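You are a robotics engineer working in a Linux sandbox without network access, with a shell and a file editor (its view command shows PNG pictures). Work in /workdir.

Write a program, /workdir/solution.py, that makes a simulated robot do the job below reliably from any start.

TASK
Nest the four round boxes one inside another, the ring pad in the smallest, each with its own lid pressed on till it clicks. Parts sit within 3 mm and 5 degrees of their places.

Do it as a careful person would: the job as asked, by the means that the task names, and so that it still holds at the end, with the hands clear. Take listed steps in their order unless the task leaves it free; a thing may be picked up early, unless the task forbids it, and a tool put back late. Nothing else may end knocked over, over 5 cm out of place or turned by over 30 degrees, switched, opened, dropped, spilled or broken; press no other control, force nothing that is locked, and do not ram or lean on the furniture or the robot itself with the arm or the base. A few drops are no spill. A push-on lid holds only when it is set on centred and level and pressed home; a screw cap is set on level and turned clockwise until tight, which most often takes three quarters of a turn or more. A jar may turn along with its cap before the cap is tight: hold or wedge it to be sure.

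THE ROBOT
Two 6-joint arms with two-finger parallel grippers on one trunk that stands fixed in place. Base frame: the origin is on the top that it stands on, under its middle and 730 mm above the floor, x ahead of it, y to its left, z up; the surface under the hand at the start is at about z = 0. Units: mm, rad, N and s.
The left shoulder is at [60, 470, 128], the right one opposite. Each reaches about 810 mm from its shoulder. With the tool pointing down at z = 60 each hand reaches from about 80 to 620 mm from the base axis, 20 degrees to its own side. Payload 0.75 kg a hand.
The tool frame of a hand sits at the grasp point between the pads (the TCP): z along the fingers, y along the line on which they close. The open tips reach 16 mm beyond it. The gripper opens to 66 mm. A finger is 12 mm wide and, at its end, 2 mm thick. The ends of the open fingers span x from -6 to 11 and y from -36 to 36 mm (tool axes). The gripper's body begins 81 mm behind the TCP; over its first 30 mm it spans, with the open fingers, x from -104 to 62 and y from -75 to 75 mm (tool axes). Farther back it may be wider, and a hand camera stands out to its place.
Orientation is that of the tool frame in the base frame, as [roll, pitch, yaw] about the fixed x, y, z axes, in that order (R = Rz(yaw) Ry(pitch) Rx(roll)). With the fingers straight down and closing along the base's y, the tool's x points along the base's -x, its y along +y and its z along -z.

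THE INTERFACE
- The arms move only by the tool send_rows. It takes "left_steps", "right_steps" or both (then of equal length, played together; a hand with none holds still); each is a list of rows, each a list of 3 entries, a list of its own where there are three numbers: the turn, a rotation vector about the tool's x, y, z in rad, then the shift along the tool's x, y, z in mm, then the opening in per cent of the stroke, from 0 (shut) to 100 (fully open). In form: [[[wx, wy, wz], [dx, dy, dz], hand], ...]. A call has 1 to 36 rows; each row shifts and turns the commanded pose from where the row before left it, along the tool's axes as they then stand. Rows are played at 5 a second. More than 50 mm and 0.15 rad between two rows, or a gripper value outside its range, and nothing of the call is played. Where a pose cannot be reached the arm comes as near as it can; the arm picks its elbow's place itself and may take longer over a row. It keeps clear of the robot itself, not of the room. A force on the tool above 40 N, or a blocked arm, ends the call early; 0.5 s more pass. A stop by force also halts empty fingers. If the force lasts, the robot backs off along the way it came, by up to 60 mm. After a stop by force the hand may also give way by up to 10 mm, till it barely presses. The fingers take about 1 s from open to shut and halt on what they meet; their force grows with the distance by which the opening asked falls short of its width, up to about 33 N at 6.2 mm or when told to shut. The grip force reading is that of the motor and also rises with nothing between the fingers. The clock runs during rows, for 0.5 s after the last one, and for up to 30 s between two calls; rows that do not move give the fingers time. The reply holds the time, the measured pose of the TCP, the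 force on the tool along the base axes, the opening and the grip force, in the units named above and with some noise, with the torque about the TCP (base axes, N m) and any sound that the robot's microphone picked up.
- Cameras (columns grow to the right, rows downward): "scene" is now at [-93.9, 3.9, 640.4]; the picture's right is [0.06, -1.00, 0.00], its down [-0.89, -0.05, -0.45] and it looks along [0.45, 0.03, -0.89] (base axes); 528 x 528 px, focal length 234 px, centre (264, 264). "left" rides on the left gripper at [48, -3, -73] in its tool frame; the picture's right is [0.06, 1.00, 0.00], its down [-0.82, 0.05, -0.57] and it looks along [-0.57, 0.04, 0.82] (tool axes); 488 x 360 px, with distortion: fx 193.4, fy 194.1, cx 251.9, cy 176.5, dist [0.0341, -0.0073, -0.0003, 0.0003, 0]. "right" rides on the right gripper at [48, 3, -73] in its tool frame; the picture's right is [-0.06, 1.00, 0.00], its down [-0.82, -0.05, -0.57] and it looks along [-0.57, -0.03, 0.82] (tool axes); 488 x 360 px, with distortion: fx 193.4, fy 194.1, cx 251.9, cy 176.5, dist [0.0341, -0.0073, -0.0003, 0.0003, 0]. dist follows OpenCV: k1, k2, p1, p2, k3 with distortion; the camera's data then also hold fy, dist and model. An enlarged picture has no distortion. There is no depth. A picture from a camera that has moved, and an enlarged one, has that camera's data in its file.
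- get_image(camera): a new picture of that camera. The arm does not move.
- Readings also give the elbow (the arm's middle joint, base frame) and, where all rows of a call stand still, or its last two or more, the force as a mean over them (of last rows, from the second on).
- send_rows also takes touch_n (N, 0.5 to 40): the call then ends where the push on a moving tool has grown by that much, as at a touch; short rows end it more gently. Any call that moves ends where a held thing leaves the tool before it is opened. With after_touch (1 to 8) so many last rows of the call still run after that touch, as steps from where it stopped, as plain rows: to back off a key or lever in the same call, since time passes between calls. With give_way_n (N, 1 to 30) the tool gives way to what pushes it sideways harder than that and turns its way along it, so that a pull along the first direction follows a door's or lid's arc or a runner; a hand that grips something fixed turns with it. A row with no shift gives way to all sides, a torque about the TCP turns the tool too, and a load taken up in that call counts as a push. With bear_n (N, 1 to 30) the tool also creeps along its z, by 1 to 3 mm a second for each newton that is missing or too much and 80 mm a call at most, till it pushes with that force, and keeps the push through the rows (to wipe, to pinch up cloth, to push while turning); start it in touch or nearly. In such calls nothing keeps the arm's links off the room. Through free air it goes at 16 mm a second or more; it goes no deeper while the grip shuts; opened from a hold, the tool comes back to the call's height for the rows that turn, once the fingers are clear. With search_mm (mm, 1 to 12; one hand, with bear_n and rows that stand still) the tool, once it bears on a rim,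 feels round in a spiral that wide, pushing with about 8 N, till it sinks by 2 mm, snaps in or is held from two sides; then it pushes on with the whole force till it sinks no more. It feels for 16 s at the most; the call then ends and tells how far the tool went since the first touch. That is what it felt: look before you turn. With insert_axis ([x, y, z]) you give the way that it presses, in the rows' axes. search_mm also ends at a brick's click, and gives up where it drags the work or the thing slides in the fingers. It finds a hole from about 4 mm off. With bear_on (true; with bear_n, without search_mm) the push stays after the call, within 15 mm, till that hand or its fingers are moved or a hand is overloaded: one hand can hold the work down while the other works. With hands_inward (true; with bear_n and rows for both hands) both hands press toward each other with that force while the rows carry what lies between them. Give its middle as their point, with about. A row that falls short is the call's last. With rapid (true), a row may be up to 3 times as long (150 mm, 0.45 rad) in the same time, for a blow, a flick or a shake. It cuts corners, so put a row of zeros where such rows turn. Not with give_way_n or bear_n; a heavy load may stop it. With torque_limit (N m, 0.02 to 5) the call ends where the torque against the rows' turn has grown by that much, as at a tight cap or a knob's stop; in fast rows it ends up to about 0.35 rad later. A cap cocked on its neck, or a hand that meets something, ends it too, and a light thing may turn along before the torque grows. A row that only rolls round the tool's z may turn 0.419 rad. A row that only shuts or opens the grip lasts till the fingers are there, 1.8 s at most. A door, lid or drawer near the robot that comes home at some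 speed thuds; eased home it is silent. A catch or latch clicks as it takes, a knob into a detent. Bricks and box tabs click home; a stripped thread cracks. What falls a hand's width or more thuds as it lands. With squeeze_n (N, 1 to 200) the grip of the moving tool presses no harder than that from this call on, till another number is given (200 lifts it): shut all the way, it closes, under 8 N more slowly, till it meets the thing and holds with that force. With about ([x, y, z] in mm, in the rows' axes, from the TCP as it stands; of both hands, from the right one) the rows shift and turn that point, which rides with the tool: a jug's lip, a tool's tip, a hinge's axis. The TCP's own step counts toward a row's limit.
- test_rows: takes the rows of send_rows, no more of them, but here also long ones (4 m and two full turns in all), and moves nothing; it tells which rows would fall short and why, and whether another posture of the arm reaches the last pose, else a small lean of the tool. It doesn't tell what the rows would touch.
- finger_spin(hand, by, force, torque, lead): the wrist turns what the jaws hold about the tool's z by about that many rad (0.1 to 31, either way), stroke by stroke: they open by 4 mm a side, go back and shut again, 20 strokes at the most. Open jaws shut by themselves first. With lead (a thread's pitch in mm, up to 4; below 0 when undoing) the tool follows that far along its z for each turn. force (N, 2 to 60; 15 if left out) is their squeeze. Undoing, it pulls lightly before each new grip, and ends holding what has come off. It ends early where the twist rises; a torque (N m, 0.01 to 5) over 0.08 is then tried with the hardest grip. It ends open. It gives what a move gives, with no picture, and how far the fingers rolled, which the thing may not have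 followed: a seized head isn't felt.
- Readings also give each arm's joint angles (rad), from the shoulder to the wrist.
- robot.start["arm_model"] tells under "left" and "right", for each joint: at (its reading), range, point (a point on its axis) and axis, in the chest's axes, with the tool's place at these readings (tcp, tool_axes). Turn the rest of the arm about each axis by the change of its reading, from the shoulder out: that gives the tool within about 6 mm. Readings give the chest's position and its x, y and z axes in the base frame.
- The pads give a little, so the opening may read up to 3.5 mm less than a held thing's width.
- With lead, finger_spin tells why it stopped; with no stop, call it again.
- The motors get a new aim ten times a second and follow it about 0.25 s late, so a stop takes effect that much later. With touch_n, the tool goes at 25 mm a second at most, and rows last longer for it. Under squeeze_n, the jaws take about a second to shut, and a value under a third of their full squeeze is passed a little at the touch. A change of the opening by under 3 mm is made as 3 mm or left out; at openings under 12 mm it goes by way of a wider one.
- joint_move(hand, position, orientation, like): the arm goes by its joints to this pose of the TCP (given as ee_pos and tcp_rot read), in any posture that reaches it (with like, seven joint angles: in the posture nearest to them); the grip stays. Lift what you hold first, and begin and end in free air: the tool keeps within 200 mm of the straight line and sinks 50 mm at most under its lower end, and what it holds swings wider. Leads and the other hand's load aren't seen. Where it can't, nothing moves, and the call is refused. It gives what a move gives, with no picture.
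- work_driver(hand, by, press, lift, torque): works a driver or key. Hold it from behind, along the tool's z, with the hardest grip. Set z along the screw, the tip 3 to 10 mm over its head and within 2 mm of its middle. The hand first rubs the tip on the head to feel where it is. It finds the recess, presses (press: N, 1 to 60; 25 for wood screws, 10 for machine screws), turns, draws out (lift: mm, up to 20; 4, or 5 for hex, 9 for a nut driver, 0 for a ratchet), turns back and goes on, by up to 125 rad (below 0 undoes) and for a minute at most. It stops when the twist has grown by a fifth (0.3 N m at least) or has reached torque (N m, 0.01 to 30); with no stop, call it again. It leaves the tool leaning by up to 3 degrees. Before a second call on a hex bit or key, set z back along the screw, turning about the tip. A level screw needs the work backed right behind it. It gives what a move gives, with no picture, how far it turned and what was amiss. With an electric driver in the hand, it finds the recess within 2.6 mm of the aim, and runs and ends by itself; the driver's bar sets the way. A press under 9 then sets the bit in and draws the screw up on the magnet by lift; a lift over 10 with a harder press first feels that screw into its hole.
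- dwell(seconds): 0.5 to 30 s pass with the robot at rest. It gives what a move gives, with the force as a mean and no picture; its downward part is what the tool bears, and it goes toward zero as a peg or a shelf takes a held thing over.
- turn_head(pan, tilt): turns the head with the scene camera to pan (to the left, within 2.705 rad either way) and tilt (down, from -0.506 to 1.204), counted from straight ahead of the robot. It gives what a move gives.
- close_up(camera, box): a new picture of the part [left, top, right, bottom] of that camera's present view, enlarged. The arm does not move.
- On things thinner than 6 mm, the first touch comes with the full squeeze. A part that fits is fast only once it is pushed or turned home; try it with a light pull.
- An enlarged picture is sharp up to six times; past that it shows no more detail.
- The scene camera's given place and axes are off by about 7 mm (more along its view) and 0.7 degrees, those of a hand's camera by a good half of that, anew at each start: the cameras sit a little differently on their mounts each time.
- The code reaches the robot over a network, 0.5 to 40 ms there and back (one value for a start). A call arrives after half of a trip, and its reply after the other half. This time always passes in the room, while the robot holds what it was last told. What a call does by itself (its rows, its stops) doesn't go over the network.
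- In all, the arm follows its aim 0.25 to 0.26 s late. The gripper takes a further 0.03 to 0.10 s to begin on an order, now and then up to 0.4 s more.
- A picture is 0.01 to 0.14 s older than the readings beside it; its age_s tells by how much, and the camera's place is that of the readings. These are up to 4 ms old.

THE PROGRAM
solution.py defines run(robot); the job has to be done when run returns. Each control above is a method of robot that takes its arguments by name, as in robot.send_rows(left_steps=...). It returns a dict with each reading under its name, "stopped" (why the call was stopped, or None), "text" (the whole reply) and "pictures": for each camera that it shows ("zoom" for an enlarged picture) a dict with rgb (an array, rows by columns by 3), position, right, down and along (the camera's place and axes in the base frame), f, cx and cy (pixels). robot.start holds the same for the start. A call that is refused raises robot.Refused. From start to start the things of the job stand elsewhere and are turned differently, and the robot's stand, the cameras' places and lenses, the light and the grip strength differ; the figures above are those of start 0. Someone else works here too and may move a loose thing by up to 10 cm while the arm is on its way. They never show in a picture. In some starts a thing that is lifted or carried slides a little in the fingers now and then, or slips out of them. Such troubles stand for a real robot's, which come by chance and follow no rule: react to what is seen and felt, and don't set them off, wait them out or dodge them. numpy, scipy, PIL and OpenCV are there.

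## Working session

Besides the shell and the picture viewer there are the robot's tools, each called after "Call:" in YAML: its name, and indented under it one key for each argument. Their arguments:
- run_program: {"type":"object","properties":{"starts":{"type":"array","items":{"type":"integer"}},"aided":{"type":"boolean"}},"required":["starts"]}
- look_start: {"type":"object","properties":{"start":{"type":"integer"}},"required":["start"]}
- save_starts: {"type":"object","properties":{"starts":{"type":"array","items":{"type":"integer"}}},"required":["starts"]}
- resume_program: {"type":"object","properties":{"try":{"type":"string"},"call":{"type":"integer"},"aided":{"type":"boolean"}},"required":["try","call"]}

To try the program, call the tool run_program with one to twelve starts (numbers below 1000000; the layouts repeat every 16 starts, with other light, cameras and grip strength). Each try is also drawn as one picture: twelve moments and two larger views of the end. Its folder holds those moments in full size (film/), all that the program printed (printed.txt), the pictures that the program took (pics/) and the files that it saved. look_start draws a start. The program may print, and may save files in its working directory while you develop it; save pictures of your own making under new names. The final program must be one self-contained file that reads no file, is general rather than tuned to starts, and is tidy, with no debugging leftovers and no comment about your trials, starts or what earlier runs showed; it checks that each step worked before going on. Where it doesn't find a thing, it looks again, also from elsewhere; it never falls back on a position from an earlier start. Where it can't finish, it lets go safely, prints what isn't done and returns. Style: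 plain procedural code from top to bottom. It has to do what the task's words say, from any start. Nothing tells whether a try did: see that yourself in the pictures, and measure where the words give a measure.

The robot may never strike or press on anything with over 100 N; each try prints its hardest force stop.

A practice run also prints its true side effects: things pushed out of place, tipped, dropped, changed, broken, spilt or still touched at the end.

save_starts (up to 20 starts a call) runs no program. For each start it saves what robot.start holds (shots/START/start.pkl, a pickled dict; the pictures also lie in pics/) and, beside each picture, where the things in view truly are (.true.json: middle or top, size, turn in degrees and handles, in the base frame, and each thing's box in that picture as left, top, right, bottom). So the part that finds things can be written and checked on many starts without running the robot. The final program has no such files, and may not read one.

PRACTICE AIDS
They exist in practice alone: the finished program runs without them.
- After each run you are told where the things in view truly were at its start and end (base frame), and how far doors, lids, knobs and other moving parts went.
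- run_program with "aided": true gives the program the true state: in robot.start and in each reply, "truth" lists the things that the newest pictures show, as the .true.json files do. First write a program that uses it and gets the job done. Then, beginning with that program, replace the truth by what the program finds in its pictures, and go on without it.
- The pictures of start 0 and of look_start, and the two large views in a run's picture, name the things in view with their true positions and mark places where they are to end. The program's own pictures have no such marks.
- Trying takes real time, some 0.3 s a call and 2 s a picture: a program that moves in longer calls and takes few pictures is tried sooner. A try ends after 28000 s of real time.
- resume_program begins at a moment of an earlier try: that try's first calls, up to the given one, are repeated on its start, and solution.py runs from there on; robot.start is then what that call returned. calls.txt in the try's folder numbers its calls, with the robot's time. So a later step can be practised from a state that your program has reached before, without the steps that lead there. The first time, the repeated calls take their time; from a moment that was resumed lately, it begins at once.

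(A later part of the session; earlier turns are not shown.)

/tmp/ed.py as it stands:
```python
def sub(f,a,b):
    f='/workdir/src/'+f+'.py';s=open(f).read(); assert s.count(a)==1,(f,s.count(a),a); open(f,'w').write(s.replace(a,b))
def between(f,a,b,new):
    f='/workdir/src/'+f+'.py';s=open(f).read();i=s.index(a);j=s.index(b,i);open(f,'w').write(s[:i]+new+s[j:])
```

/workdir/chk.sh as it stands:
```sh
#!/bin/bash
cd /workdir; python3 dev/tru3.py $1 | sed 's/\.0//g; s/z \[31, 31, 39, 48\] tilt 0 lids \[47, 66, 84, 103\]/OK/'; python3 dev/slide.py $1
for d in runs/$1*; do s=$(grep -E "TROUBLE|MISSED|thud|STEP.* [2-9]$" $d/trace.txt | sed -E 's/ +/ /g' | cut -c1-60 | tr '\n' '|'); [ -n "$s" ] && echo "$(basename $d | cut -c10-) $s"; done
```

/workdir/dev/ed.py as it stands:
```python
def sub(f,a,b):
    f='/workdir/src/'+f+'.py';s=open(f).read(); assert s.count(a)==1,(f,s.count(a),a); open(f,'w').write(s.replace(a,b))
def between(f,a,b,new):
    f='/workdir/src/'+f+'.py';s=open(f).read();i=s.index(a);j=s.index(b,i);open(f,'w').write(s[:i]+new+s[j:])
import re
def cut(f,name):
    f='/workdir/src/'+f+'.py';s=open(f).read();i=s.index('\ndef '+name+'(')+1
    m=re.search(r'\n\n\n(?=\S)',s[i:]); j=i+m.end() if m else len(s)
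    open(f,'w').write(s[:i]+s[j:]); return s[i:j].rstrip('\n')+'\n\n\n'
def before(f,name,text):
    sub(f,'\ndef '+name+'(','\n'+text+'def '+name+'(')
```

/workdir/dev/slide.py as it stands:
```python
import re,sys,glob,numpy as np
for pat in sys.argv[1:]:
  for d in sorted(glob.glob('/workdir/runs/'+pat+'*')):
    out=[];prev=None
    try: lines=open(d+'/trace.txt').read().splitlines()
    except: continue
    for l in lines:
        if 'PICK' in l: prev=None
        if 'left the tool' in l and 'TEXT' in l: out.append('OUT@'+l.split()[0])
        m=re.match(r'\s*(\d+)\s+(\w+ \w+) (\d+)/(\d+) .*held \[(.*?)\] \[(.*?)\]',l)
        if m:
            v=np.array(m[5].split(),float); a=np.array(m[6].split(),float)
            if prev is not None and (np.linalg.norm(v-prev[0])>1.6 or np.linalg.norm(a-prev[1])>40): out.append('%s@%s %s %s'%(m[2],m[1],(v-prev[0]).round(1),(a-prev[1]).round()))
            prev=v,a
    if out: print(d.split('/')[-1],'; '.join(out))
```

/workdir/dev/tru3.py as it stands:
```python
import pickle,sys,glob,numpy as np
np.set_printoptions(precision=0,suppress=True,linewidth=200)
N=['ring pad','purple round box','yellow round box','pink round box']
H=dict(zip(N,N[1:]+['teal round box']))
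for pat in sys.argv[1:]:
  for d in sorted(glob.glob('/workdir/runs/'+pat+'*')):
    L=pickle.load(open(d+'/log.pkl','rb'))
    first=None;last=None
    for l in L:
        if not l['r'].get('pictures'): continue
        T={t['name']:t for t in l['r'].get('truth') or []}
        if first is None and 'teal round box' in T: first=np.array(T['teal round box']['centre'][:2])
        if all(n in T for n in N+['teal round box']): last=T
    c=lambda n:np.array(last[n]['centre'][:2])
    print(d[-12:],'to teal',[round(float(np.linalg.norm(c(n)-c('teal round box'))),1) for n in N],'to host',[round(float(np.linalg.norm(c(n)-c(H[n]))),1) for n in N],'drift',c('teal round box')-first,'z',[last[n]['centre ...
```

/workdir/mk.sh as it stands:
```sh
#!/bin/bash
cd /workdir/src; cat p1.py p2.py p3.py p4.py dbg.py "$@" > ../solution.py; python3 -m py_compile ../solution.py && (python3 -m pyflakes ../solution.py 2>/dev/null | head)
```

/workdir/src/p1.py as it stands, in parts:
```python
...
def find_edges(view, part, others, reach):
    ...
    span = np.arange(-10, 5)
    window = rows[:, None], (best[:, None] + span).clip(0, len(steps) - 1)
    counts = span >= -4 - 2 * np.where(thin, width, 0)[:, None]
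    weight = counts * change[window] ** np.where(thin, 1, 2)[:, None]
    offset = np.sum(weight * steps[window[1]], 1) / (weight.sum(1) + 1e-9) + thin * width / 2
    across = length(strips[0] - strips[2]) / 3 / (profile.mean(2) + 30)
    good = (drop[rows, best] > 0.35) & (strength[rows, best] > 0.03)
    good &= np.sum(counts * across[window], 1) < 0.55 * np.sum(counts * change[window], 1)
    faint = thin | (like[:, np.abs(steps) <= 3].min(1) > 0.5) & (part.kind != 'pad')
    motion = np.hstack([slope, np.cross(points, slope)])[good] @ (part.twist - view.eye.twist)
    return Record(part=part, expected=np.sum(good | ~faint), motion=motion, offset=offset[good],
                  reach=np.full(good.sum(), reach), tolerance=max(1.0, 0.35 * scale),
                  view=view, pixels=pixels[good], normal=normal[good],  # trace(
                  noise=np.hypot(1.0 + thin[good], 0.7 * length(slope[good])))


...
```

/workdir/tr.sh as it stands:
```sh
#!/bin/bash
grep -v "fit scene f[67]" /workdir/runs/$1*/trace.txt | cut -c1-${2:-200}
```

```bash
cd /workdir; ./chk.sh 069 | cut -c1-220; for d in runs/069*; do echo $d; grep -A4 'RESULT pad felt' $d/trace.txt | grep 'purple box' | cut -c1-120;  done; grep -h ' pink lid [0-9]' runs/069_start934012/trace.txt | cut -c1-60
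```

```text
9_start60027 to teal [1.4, 0, 0, 0] to host [1.4, 0, 0, 0] drift [1. 1.] OK
9_start60032 to teal [1.4, 0, 0, 1] to host [1.4, 0, 1, 1] drift [0. 1.] OK
9_start60076 to teal [2.8, 1.4, 0, 0] to host [1.4, 1.4, 0, 0] drift [-1. -1.] OK
9_start60097 to teal [1, 1, 1, 0] to host [0, 0, 1, 0] drift [0. 0.] OK
9_start61019 to teal [0, 0, 1, 0] to host [0, 1, 1, 0] drift [0. 1.] OK
9_start61169 to teal [1.4, 1, 0, 0] to host [1, 1, 0, 0] drift [-1.  1.] OK
9_start61171 to teal [1.4, 0, 1, 1] to host [1.4, 1, 0, 1] drift [0. 0.] OK
9_start73004 to teal [2.2, 1, 1, 1] to host [1.4, 0, 1.4, 1] drift [0. 0.] OK
_start934012 to teal [1, 1.4, 1, 1] to host [1, 1, 1.4, 1] drift [0. 1.] OK
_start934015 to teal [1, 1.4, 0, 0] to host [1, 1.4, 0, 0] drift [0. 0.] OK
069_start60032 pink box@156 [ 1.6 -0.1  4.7] [-14.  -1.]; teal lid@453 [ 0.2 -0.   2.8] [-6. -2.]
069_start61019 pink lid@423 [ 0.7 -0.   3.2] [-10.   5.]
069_start73004 yellow lid@314 [ 1.  -0.6  5.6] [ -3. -10.]; pink lid@387 [0.7 0.2 3.4] [1. 5.]
069_start934012 purple lid@120 [ 2.1 -0.1  2.3] [-6.  0.]; yellow lid@299 [ 0.8 -0.4  5.6] [-5. -2.]
60027  331 TROUBLE the yellow lid is not where it should be|
runs/069_start60027
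   92    purple box 287/290 [196.17 -60.44   9.01] axis [0. 0.]
runs/069_start60032
   87    purple box 256/258 [119.14 -98.97   9.  ] axis [0. 0.]
runs/069_start60076
  102    purple box 256/258 [157.31 -61.33   9.  ] axis [ 0. -0.]
runs/069_start60097
  104    purple box 261/262 [137.96  -8.38   9.  ] axis [ 0. -0.]
runs/069_start61019
   84    purple box 298/316 [201.78 -59.18   9.  ] axis [0. 0.]
runs/069_start61169
   93    purple box 257/260 [144.33  -7.69   9.  ] axis [ 0. -0.]
runs/069_start61171
   93    purple box 380/398 [ 195.27 -157.      9.  ] axis [ 0. -0.]
runs/069_start73004
   98    purple box 254/260 [151.31 -61.71   9.  ] axis [ 0. -0.]
runs/069_start934012
   95    purple box 257/260 [160.18 -59.83   9.  ] axis [ 0. -0.]
runs/069_start934015
   86    purple box 390/399 [ 216.77 -147.52    9.  ] axis [0. 0.]
  366    pink lid 43/77 [ 434.76 -291.65    6.61] axis [ 73.
  368    pink lid 68/68 [ 434.75 -291.78    6.45] axis [ 78.
  375    pink lid 196/203 [ 434.33 -292.45   35.84] axis [ 8
  383    pink lid 142/164 [295.72  12.21 119.47] axis [-4.  
  385    pink lid 143/155 [295.38  11.5  100.94] axis [-5. -
  388    pink lid 119/128 [293.53  13.59  87.8 ] axis [0. 1.
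  409    pink lid 108/111 [294.29  13.68  67.14] axis [-0. -
  420    pink lid 82/82 [294.27  13.85  67.16] axis [-0.  0.
  423    pink lid 67/69 [294.38  13.77  67.16] axis [-0.  0.
  429    pink lid 82/83 [294.54  14.9   69.69] axis [-2. -7.
  459    pink lid 147/154 [300.98   8.35  67.15] axis [-0. -
```

```bash
cd /workdir; cat chk.sh; ./tr.sh 069_start60076 | grep 'STEP\|RESULT\|CLOSED\|HOME' | cut -c1-130; ./tr.sh 069_start60027 | awk '$1>=310 && $1<=345' | grep -v 'move\| way \| dz \|cand\|f193' | cut -c1-150 | head -30
```

```text
#!/bin/bash
cd /workdir; python3 dev/tru3.py $1 | sed 's/\.0//g; s/z \[31, 31, 39, 48\] tilt 0 lids \[47, 66, 84, 103\]/OK/'; python3 dev/slide.py $1
for d in runs/$1*; do s=$(grep -E "TROUBLE|MISSED|thud|STEP.* [2-9]$" $d/trace.txt | sed -E 's/ +/ /g' | cut -c1-60 | tr '\n' '|'); [ -n "$s" ] && echo "$(basename $d | cut -c10-) $s"; done
   36 STEP the ring pad in the purple box 0
  102 RESULT pad felt at [ 0.5  -1.24 21.05]
  102 STEP the lid on the purple box 0
  155 CLOSED purple lid [ 0.57  1.63 -0.03] 0.000
  155 STEP the pink box in the teal one 0
  200 RESULT pink box [-6.29  5.63  0.02] 0.000
  200 STEP the yellow box in the pink one 0
  245 RESULT yellow box [10.53 -5.22 -0.01] 0.000
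  245 STEP the yellow box in the pink one 1
  250 RESULT yellow box [10.28 -5.43  0.01] 0.000
  266 RESULT yellow box [ 2.26 -1.36 -0.01] 0.000
  266 STEP the purple box in the middle of the yellow one 0
  324 RESULT purple lid [-0.9   1.39  0.06] 0.000
  324 STEP the purple box in the middle of the yellow one 1
  349 RESULT purple lid [-0.28  0.49  0.02] 0.000
  349 STEP the lid on the yellow box 0
  391 CLOSED yellow lid [-0.44  1.04 -0.03] 0.000
  391 STEP the yellow box in the middle of the pink one 0
  414 RESULT yellow lid [-0.05 -0.03 -0.03] 0.000
  414 STEP the lid on the pink box 0
  460 CLOSED pink lid [ 0.12 -0.39 -0.02] 0.000
  460 STEP the pink box in the middle of the teal one 0
  495 RESULT pink lid [-0.77  0.55 -0.  ] 0.000
  495 STEP the lid on the teal box 0
  541 HOME [-1.32 -0.12 -0.  ]
  550 CLOSED teal lid [-3.65 -0.88 -0.1 ] 0.000
  321    fit right f368 teb:163/166 pib:127/131 yeb:292/315 tel:52/53 pil:51/56 pul:144/188
  321    purple lid 144/188 [345.75 -35.24  33.13] axis [-0. -0.]
  321    yellow box 292/315 [345.44 -34.81  15.02] axis [0. 0.]
  321 RESULT purple lid [ 0.31 -0.43  0.06] 0.000
  321    board [338. -42.   9.]
  321 STEP the lid on the yellow box 0
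  321 CHECKPOINT close_box_yellow_0 call 198
  321 PICK yellow lid left lean 0.262 side 0 bearings -0.456 -1.056 cost 1.359
  331    fit left f439 yel:4/112
  331    fit left f439 
  331    yellow lid 4/112 [427.31 289.74   8.35] axis [ -4. 196.]
  331 TROUBLE the yellow lid is not where it should be
  337    board [340. -42.   9.]
  337 STEP the lid on the yellow box 1
  337 CHECKPOINT close_box_yellow_1 call 207
  337 PICK yellow lid left lean 0.262 side 0 bearings -0.317 -1.056 cost 1.358
  341    fit left f448 yel:147/150
  341    yellow lid 147/150 [429.07 349.    -0.  ] axis [ 0. -0.]
  344    fit left f411 yel:130/133
  344    yellow lid 130/133 [428.99 348.94  -0.  ] axis [ 0. -0.]
```

```bash
cd /workdir; python3 dev/replay.py 069_start934012 366 368 | cut -c1-160 | head; cp /tmp/m.png /tmp/m1.png; python3 - <<'E'
import cv2
im=cv2.imread('/tmp/m1.png');cv2.imwrite('/tmp/m1.png',im[:476])
E
```

```text
  366    fit right f381 pil:43/77
  366    dz pink lid -2.394 0.103
  366    pink lid 43/77 [ 434.76 -291.65    6.61] axis [ 73. -73.]
  368    fit right f346 pil:68/68
  368    dz pink lid -2.550 0.111
  368    pink lid 68/68 [ 434.75 -291.78    6.45] axis [ 78. -79.]
```

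View /tmp/m1.png

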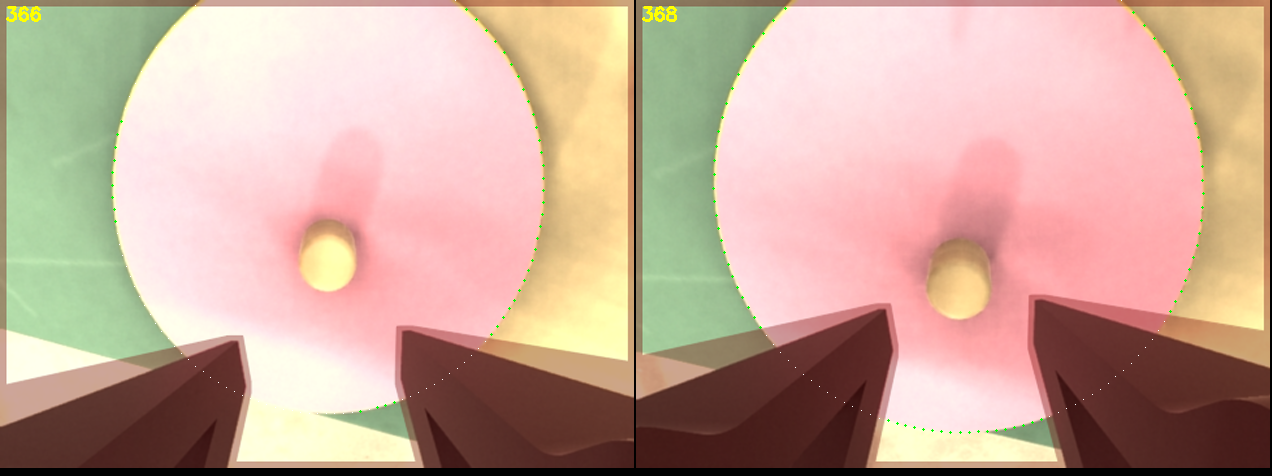

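```bash
cd /workdir; python3 - <<'E'
import sys; sys.path.insert(0,'dev')
from ed import *
sub('p1',"""    faint = thin | (like[:, np.abs(steps) <= 3].min(1) > 0.5) & (part.kind != 'pad')
""","""    bleached = profile[:, np.argmax(steps == -3), 1] > 240
    faint = thin | bleached | (like[:, np.abs(steps) <= 3].min(1) > 0.5) & (part.kind != 'pad')
""")
E
./mk.sh; python3 dev/replay.py 069_start934012 366 368 own | cut -c1-160 | head -8; python3 dev/replay.py 068_start934012 413 413 own | cut -c1-160 | head -4; cat dev/firstsurvey.py | head -40
```

```text
  366    fit right f381 pil:43/43
  366    dz pink lid -2.394 0.103
  366    pink lid 43/43 [ 434.76 -291.65    6.61] axis [ 73. -73.]
  368    fit right f346 pil:68/68
  368    dz pink lid -2.550 0.111
  368    pink lid 68/68 [ 434.75 -291.78    6.45] axis [ 78. -79.]
Setback: (53, 'close_up', 'send_rows')
Setback: (54, 'send_rows', 'close_up')
Setback: (55, 'send_rows', 'close_up')
Setback: (57, 'send_rows', 'close_up')
"""first survey of logged runs: an older build against the present sources"""
from off import *
import multiprocessing as mp
def build(dir):
    S=types.ModuleType('S');exec(compile(''.join(open('/workdir/%s/%s.py'%(dir,p)).read() for p in ('p1','p2','p3','p4','dbg')),'S','exec'),S.__dict__);return S
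A,B=build(sys.argv[1]),build('src')
def one(d):
    L=loadlog(d)
    ks=[k for k,e in enumerate(L) if e['call']=='close_up' and e['kw']['camera']=='scene'][:2]
    if len(ks)<2 or ks[1]!=ks[0]+1: return None
    out=[]
    for S,tag in ((A,sys.argv[1]),(B,None)):
        cache='/tmp/fs_%s_%s.pkl'%(tag,d[14:])
        if tag and os.path.exists(cache): out.append(pickle.load(open(cache,'rb')));continue
        todo=list(ks)
        robot=types.SimpleNamespace(start=start_of(d,L),close_up=lambda **kw:{'pictures':{'zoom':pic(d,todo.pop(0))}})
        w=S.new_world(robot);S.note(w,[e['r'] for e in L[:ks[0]] if 'left_tcp_rot' in e['r']][-1]);S.TRACE.clear()
        S.survey(w)
        out.append({n:(p.p.round(1),round(S.tilt_of(p),2),int(p.met),int(p.expected)) for n,p in w.parts.items() if p.known})
        if tag: pickle.dump(out[-1],open(cache,'wb'))
    return d[14:],out
if __name__=='__main__':
    ds={d.split('start')[1]:d for d in sorted(os.path.dirname(f) for f in glob.glob('/workdir/runs/0[3-9]*/log.pkl'))}
    with mp.Pool(2) as pool: R=[r for r in pool.map(one,list(ds.values()),1) if r]
    for run,(a,b) in R:
        for n in set(a)|set(b):
            if n not in a or n not in b or np.linalg.norm(a[n][0]-b[n][0])>4.5 or abs(a[n][1]-b[n][1])>.06: print(run,n,*a.get(n,[None]),'->',*b.get(n,[None]))
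    print(len(R),'runs')Traceback (most recent call last):
  File "/workdir/dev/replay.py", line 31, in <module>
    cv2.imwrite('/tmp/m.png',np.vstack([np.hstack(ims[i:i+2]) for i in range(0,len(ims),2)]))
                             ~~~~~~~~~^^^^^^^^^^^^^^^^^^^^^^^^^^^^^^^^^^^^^^^^^^^^^^^^^^^^^^
    return _nx.concatenate(arrs, 0, dtype=dtype, casting=casting)
           ~~~~~~~~~~~~~~~^^^^^^^^^^^^^^^^^^^^^^^^^^^^^^^^^^^^^^^
ValueError: need at least one array to concatenate
```

```bash
cd /workdir; python3 dev/final.py; cp solution.py final_070.py; rm -rf src_070; cp -r src src_070; diff final_065.py solution.py; md5sum solution.py; python3 -m pyflakes solution.py 2>/dev/null; grep -n 'trace\|open(\|pickle\|truth' solution.py; awk 'length>120' solution.py | wc -l
```

```text
unused: []
long: []
lines 1588
299a300,303
>     if colour == 'pink':
>         # Bright light bleaches pink, as the camera cuts off its red. What is left of the tint tells how much.
>         tint = np.minimum(rgb @ [1, -3, 2], 2 * (rgb[..., 0] - rgb[..., 1])).clip(0)
>         rgb = rgb + (ramp(rgb[..., 1], 170, 220) * tint)[..., None] * [1.5, 0, 0]
497c501,502
<     faint = thin | (like[:, np.abs(steps) <= 3].min(1) > 0.5) & (part.kind != 'pad')
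---
>     bleached = profile[:, np.argmax(steps == -3), 1] > 240
>     faint = thin | bleached | (like[:, np.abs(steps) <= 3].min(1) > 0.5) & (part.kind != 'pad')
1339a1345,1346
>     jostle(world, box, 5)
>     look(world, hand, [box], 14, True)
4a86257d04fddb8ceceea5a87248ef41  solution.py
0
```

Call:
run_program:
  starts: [271008,271009,271010,271011,271012,271013,271014,271015,271016,271017,271018,271019]

```text
start 271008: the program ran to its end; ended at 572 s after 373 calls; force stops 0; side effects: none; picture: runs/070_start271008/film.png
truly, at the start (base frame, mm): pink round box middle [151.0, -274.0, 45.0], turned 16.0 degrees; yellow round box middle [401.0, 136.0, 34.0], turned -106.0 degrees; purple round box middle [118.0, -97.0, 22.0], turned 144.0 degrees; ring pad middle [100.0, -25.0, 20.0], turned -48.0 degrees; teal round lid middle [177.0, 292.0, 28.0], turned -169.0 degrees; pink round lid middle [354.0, -170.0, 26.0], turned 98.0 degrees; yellow round lid middle [348.0, 330.0, 25.0], turned 98.0 degrees; purple round lid middle [402.0, 10.0, 23.0], turned -98.0 degrees; teal round box middle [245.0, 5.0, 57.0], turned -90.0 degrees; round box board middle [245.0, 5.0, 5.0], turned 90.0 degrees
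truly, at the end (base frame, mm): teal round lid middle [244.0, 6.0, 103.0], turned 180.0 degrees

start 271009: the program ran to its end; ended at 506 s after 333 calls; force stops 0; side effects: none; picture: runs/070_start271009/film.png
truly, at the start (base frame, mm): pink round box middle [147.0, -266.0, 45.0], turned -121.0 degrees; yellow round box middle [440.0, 147.0, 34.0], turned 15.0 degrees; purple round box middle [143.0, -8.0, 22.0], turned -97.0 degrees; ring pad middle [169.0, 77.0, 20.0], turned 113.0 degrees; teal round lid middle [223.0, 299.0, 28.0], turned 69.0 degrees; pink round lid middle [393.0, -229.0, 26.0], turned 81.0 degrees; yellow round lid middle [412.0, 284.0, 25.0], turned 29.0 degrees; purple round lid middle [446.0, -8.0, 23.0], turned 94.0 degrees; teal round box middle [295.0, 5.0, 57.0], turned -90.0 degrees; round box board middle [295.0, 5.0, 5.0], turned 90.0 degrees
truly, at the end (base frame, mm): teal round lid middle [295.0, 4.0, 103.0], turned 53.0 degrees

start 271010: the program ran to its end; ended at 562 s after 354 calls; force stops 0; side effects: none; picture: runs/070_start271010/film.png
truly, at the start (base frame, mm): pink round box middle [249.0, -391.0, 43.0], turned 157.0 degrees; yellow round box middle [486.0, 102.0, 34.0], turned 10.0 degrees; purple round box middle [204.0, -128.0, 22.0], turned 159.0 degrees; ring pad middle [237.0, 45.0, 20.0], turned 89.0 degrees; teal round lid middle [289.0, 256.0, 28.0], turned -72.0 degrees; pink round lid middle [484.0, -298.0, 26.0], turned -35.0 degrees; yellow round lid middle [480.0, 264.0, 23.0], turned -47.0 degrees; purple round lid middle [306.0, -182.0, 23.0], turned -19.0 degrees; teal round box middle [345.0, -45.0, 57.0], turned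 -90.0 degrees; round box board middle [345.0, -45.0, 5.0], turned 90.0 degrees
truly, at the end (base frame, mm): teal round lid middle [346.0, -45.0, 103.0], turned -89.0 degrees; teal round box middle [346.0, -45.0, 57.0], turned -88.0 degrees; round box board middle [345.0, -45.0, 5.0], turned 90.0 degrees
Setback: the grey pad is not where it should be

start 271011: the program ran to its end; ended at 559 s after 367 calls; force stops 0; side effects: none; picture: runs/070_start271011/film.png
truly, at the start (base frame, mm): pink round box middle [136.0, -297.0, 45.0], turned 104.0 degrees; yellow round box middle [459.0, 117.0, 33.0], turned 103.0 degrees; purple round box middle [196.0, -159.0, 22.0], turned -119.0 degrees; ring pad middle [183.0, 91.0, 20.0], turned 167.0 degrees; teal round lid middle [233.0, 240.0, 28.0], turned -90.0 degrees; pink round lid middle [400.0, -288.0, 26.0], turned 35.0 degrees; yellow round lid middle [429.0, 346.0, 21.0], turned 129.0 degrees; purple round lid middle [432.0, 8.0, 23.0], turned 28.0 degrees; teal round box middle [295.0, 5.0, 57.0], turned -90.0 degrees; round box board middle [295.0, 5.0, 5.0], turned 90.0 degrees
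truly, at the end (base frame, mm): teal round lid middle [295.0, 5.0, 103.0], turned -100.0 degrees

start 271012: the program ran to its end; ended at 475 s after 323 calls; force stops 0; side effects: none; picture: runs/070_start271012/film.png
truly, at the start (base frame, mm): pink round box middle [173.0, -255.0, 45.0], turned 161.0 degrees; yellow round box middle [449.0, 114.0, 34.0], turned 92.0 degrees; purple round box middle [151.0, -38.0, 22.0], turned 177.0 degrees; ring pad middle [149.0, 58.0, 20.0], turned 69.0 degrees; teal round lid middle [233.0, 240.0, 28.0], turned -90.0 degrees; pink round lid middle [387.0, -182.0, 26.0], turned 103.0 degrees; yellow round lid middle [393.0, 354.0, 22.0], turned 113.0 degrees; purple round lid middle [366.0, -337.0, 20.0], turned -168.0 degrees; teal round box middle [295.0, 5.0, 57.0], turned -90.0 degrees; round box board middle [295.0, 5.0, 5.0], turned 90.0 degrees
truly, at the end (base frame, mm): teal round lid middle [295.0, 5.0, 103.0], turned -101.0 degrees

start 271013: the program ran to its end; ended at 530 s after 358 calls; force stops 0; side effects: none; picture: runs/070_start271013/film.png
truly, at the start (base frame, mm): pink round box middle [170.0, -280.0, 45.0], turned -28.0 degrees; yellow round box middle [390.0, 170.0, 34.0], turned -90.0 degrees; purple round box middle [190.0, -120.0, 22.0], turned -90.0 degrees; ring pad middle [147.0, -23.0, 20.0], turned 41.0 degrees; teal round lid middle [219.0, 325.0, 28.0], turned 31.0 degrees; pink round lid middle [392.0, -256.0, 26.0], turned -48.0 degrees; yellow round lid middle [426.0, 288.0, 25.0], turned 28.0 degrees; purple round lid middle [405.0, -105.0, 23.0], turned -90.0 degrees; teal round box middle [295.0, 5.0, 57.0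], turned -90.0 degrees; round box board middle [295.0, 5.0, 5.0], turned 90.0 degrees
truly, at the end (base frame, mm): teal round lid middle [295.0, 5.0, 103.0], turned 10.0 degrees

start 271014: the program ran to its end; ended at 499 s after 335 calls; force stops 0; side effects: none; picture: runs/070_start271014/film.png
truly, at the start (base frame, mm): pink round box middle [184.0, -282.0, 45.0], turned 88.0 degrees; yellow round box middle [450.0, 141.0, 34.0], turned 77.0 degrees; purple round box middle [159.0, -158.0, 22.0], turned 40.0 degrees; ring pad middle [175.0, 23.0, 20.0], turned 5.0 degrees; teal round lid middle [223.0, 302.0, 28.0], turned -56.0 degrees; pink round lid middle [353.0, -273.0, 26.0], turned 5.0 degrees; yellow round lid middle [441.0, 296.0, 25.0], turned 149.0 degrees; purple round lid middle [435.0, -95.0, 23.0], turned 74.0 degrees; teal round box middle [295.0, 5.0, 57.0], turned -90.0 degrees; round box board middle [295.0, 5.0, 5.0], turned 90.0 degrees
truly, at the end (base frame, mm): teal round lid middle [295.0, 4.0, 103.0], turned -73.0 degrees

start 271015: the program ran to its end; ended at 630 s after 394 calls; force stops 0; side effects: none; picture: runs/070_start271015/film.png
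truly, at the start (base frame, mm): pink round box middle [246.0, -269.0, 45.0], turned -157.0 degrees; yellow round box middle [479.0, 212.0, 34.0], turned -130.0 degrees; purple round box middle [206.0, 89.0, 22.0], turned 124.0 degrees; ring pad middle [230.0, -9.0, 20.0], turned 103.0 degrees; teal round lid middle [280.0, 344.0, 28.0], turned -42.0 degrees; pink round lid middle [432.0, -281.0, 25.0], turned 139.0 degrees; yellow round lid middle [486.0, 356.0, 23.0], turned -148.0 degrees; teal round box middle [345.0, 55.0, 57.0], turned -90.0 degrees; round box board middle [345.0, 55.0, 5.0], turned 90.0 degrees
truly, at the end (base frame, mm): teal round lid middle [345.0, 55.0, 103.0], turned -68.0 degrees; teal round box middle [345.0, 55.0, 57.0], turned -92.0 degrees; round box board middle [345.0, 55.0, 5.0], turned 90.0 degrees

start 271016: the program ran to its end; ended at 606 s after 379 calls; force stops 0; side effects: none; picture: runs/070_start271016/film.png
truly, at the start (base frame, mm): pink round box middle [172.0, -287.0, 44.0], turned 177.0 degrees; yellow round box middle [460.0, 138.0, 34.0], turned -161.0 degrees; purple round box middle [219.0, -97.0, 22.0], turned -28.0 degrees; ring pad middle [230.0, -13.0, 20.0], turned -103.0 degrees; teal round lid middle [278.0, 210.0, 28.0], turned 81.0 degrees; pink round lid middle [334.0, -379.0, 26.0], turned -13.0 degrees; yellow round lid middle [467.0, 262.0, 25.0], turned -69.0 degrees; purple round lid middle [503.0, -159.0, 23.0], turned 27.0 degrees; teal round box middle [345.0, -45.0, 57.0], turned -90.0 degrees; round box board middle [345.0, -45.0, 5.0], turned 90.0 degrees
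truly, at the end (base frame, mm): teal round lid middle [346.0, -46.0, 103.0], turned 71.0 degrees; teal round box middle [346.0, -46.0, 57.0], turned -90.0 degrees; round box board middle [345.0, -45.0, 5.0], turned 90.0 degrees

start 271017: the program ran to its end; ended at 555 s after 360 calls; force stops 0; side effects: none; picture: runs/070_start271017/film.png
truly, at the start (base frame, mm): pink round box middle [204.0, -212.0, 45.0], turned 162.0 degrees; yellow round box middle [486.0, 155.0, 34.0], turned -7.0 degrees; purple round box middle [201.0, -93.0, 22.0], turned -114.0 degrees; ring pad middle [212.0, 9.0, 20.0], turned 126.0 degrees; teal round lid middle [270.0, 321.0, 28.0], turned -61.0 degrees; pink round lid middle [448.0, -273.0, 26.0], turned -54.0 degrees; yellow round lid middle [493.0, 330.0, 21.0], turned -35.0 degrees; purple round lid middle [495.0, -4.0, 23.0], turned -151.0 degrees; teal round box middle [345.0, 5.0, 57.0], turned -90.0 degrees; round box board middle [345.0, 5.0, 5.0], turned 90.0 degrees
truly, at the end (base frame, mm): teal round lid middle [345.0, 5.0, 103.0], turned -84.0 degrees

start 271018: the program ran to its end; ended at 469 s after 317 calls; force stops 0; side effects: none; picture: runs/070_start271018/film.png
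truly, at the start (base frame, mm): pink round box middle [202.0, -271.0, 45.0], turned -104.0 degrees; yellow round box middle [420.0, 203.0, 34.0], turned 169.0 degrees; purple round box middle [160.0, 37.0, 22.0], turned -93.0 degrees; ring pad middle [170.0, 110.0, 20.0], turned -90.0 degrees; teal round lid middle [233.0, 240.0, 28.0], turned -90.0 degrees; pink round lid middle [373.0, -277.0, 26.0], turned -74.0 degrees; yellow round lid middle [403.0, 331.0, 25.0], turned -128.0 degrees; purple round lid middle [413.0, -57.0, 23.0], turned 2.0 degrees; teal round box middle [295.0, 5.0, 57.0], turned -90.0 degrees; round box board middle [295.0, 5.0, 5.0], turned 90.0 degrees
truly, at the end (base frame, mm): teal round lid middle [295.0, 6.0, 103.0], turned -100.0 degrees

start 271019: the program ran to its end; ended at 555 s after 350 calls; force stops 0; side effects: none; picture: runs/070_start271019/film.png
truly, at the start (base frame, mm): pink round box middle [213.0, -243.0, 45.0], turned -172.0 degrees; yellow round box middle [471.0, 153.0, 34.0], turned -4.0 degrees; purple round box middle [201.0, -62.0, 22.0], turned -113.0 degrees; ring pad middle [205.0, 10.0, 20.0], turned 138.0 degrees; teal round lid middle [268.0, 142.0, 28.0], turned -173.0 degrees; pink round lid middle [415.0, -232.0, 26.0], turned 21.0 degrees; yellow round lid middle [432.0, 289.0, 24.0], turned 4.0 degrees; purple round lid middle [497.0, -91.0, 23.0], turned 58.0 degrees; teal round box middle [345.0, -45.0, 57.0], turned -90.0 degrees; round box board middle [345.0, -45.0, 5.0], turned 90.0 degrees
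truly, at the end (base frame, mm): teal round lid middle [345.0, -45.0, 103.0], turned -176.0 degrees; teal round box middle [345.0, -45.0, 57.0], turned -90.0 degrees; round box board middle [345.0, -45.0, 5.0], turned 90.0 degrees
Setback: the right arm was stopped: stopped in row 9 (right hand): the held thing left the tool; the commanded pose is now the measured one
```

```bash
cd /workdir; cat dev/stages.py; cat runs/070_start271019/printed.txt; python3 dev/stages.py 070
```

```text
import sys,glob,json,re,numpy as np
from PIL import Image,ImageDraw
teal={9:(345,5),10:(295,5),11:(345,-45),12:(295,5),13:(345,-45),14:(295,5),15:(345,-45),0:(245,5),1:(295,5),2:(345,-45),3:(295,5),4:(295,5),5:(295,55),6:(295,5),7:(345,55),8:(295,5)}
rows=[]
for d in sorted(glob.glob(f'/workdir/runs/{sys.argv[1]}_*')):
    s=int(d.split('start')[1]); t=np.array([*teal[s%16],45.])
    js=[(int(f.split('/')[-1].split('_')[0]),f) for f in glob.glob(d+'/pics/*_zoom.json')]
    js=[(n,f,json.load(open(f))) for n,f in sorted(js)]
    sc=[(n,f,j) for n,f,j in js if j['position'][2]>550]
    pairs=[(a,b) for a,b in zip(sc,sc[1:]) if b[0]==a[0]+1]
    ims=[]
    for a,b in pairs:
        out=np.zeros((150,150,3),np.uint8)
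        import cv2
        for n,f,j in (a,b):
            rgb=np.array(Image.open(f[:-4]+'png').convert('RGB'))
            p=np.array(j['position']); R=np.array([j['right'],j['down'],j['along']])
            z=(t-p)/np.linalg.norm(t-p); x=np.cross(z,[0,0,1]); x/=np.linalg.norm(x); y=np.cross(z,x)
            u,v=np.meshgrid(np.linspace(-115,115,150),np.linspace(-125,105,150))
            P=(t+u[...,None]*x+v[...,None]*y-p)@R.T
            mx=(P[...,0]/P[...,2]*j['f']+j['cx']).astype(np.float32); my=(P[...,1]/P[...,2]*j['f']+j['cy']).astype(np.float32)
            ok=(mx>1)&(my>1)&(mx<rgb.shape[1]-2)&(my<rgb.shape[0]-2)
            out[ok]=cv2.remap(rgb,mx,my,cv2.INTER_LINEAR)[ok]
        ims.append(Image.fromarray(out))
    rows.append((s,ims[-11:])); print(s,len(ims))
M=Image.new('RGB',(150*11,150*len(rows)))
for i,(s,ims) in enumerate(rows):
    for k,im in enumerate(ims): M.paste(im,(150*k,150*i))
    ImageDraw.Draw(M).text((2,150*i+2),str(s),fill=(255,255,0))
M.save('/tmp/m.png')
Setback: the right arm was stopped: stopped in row 9 (right hand): the held thing left the tool; the commanded pose is now the measured one
271008 26
271009 22
271010 23
271011 24
271012 22
271013 24
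271014 24
271015 26
271016 25
271017 23
271018 22
271019 22
```

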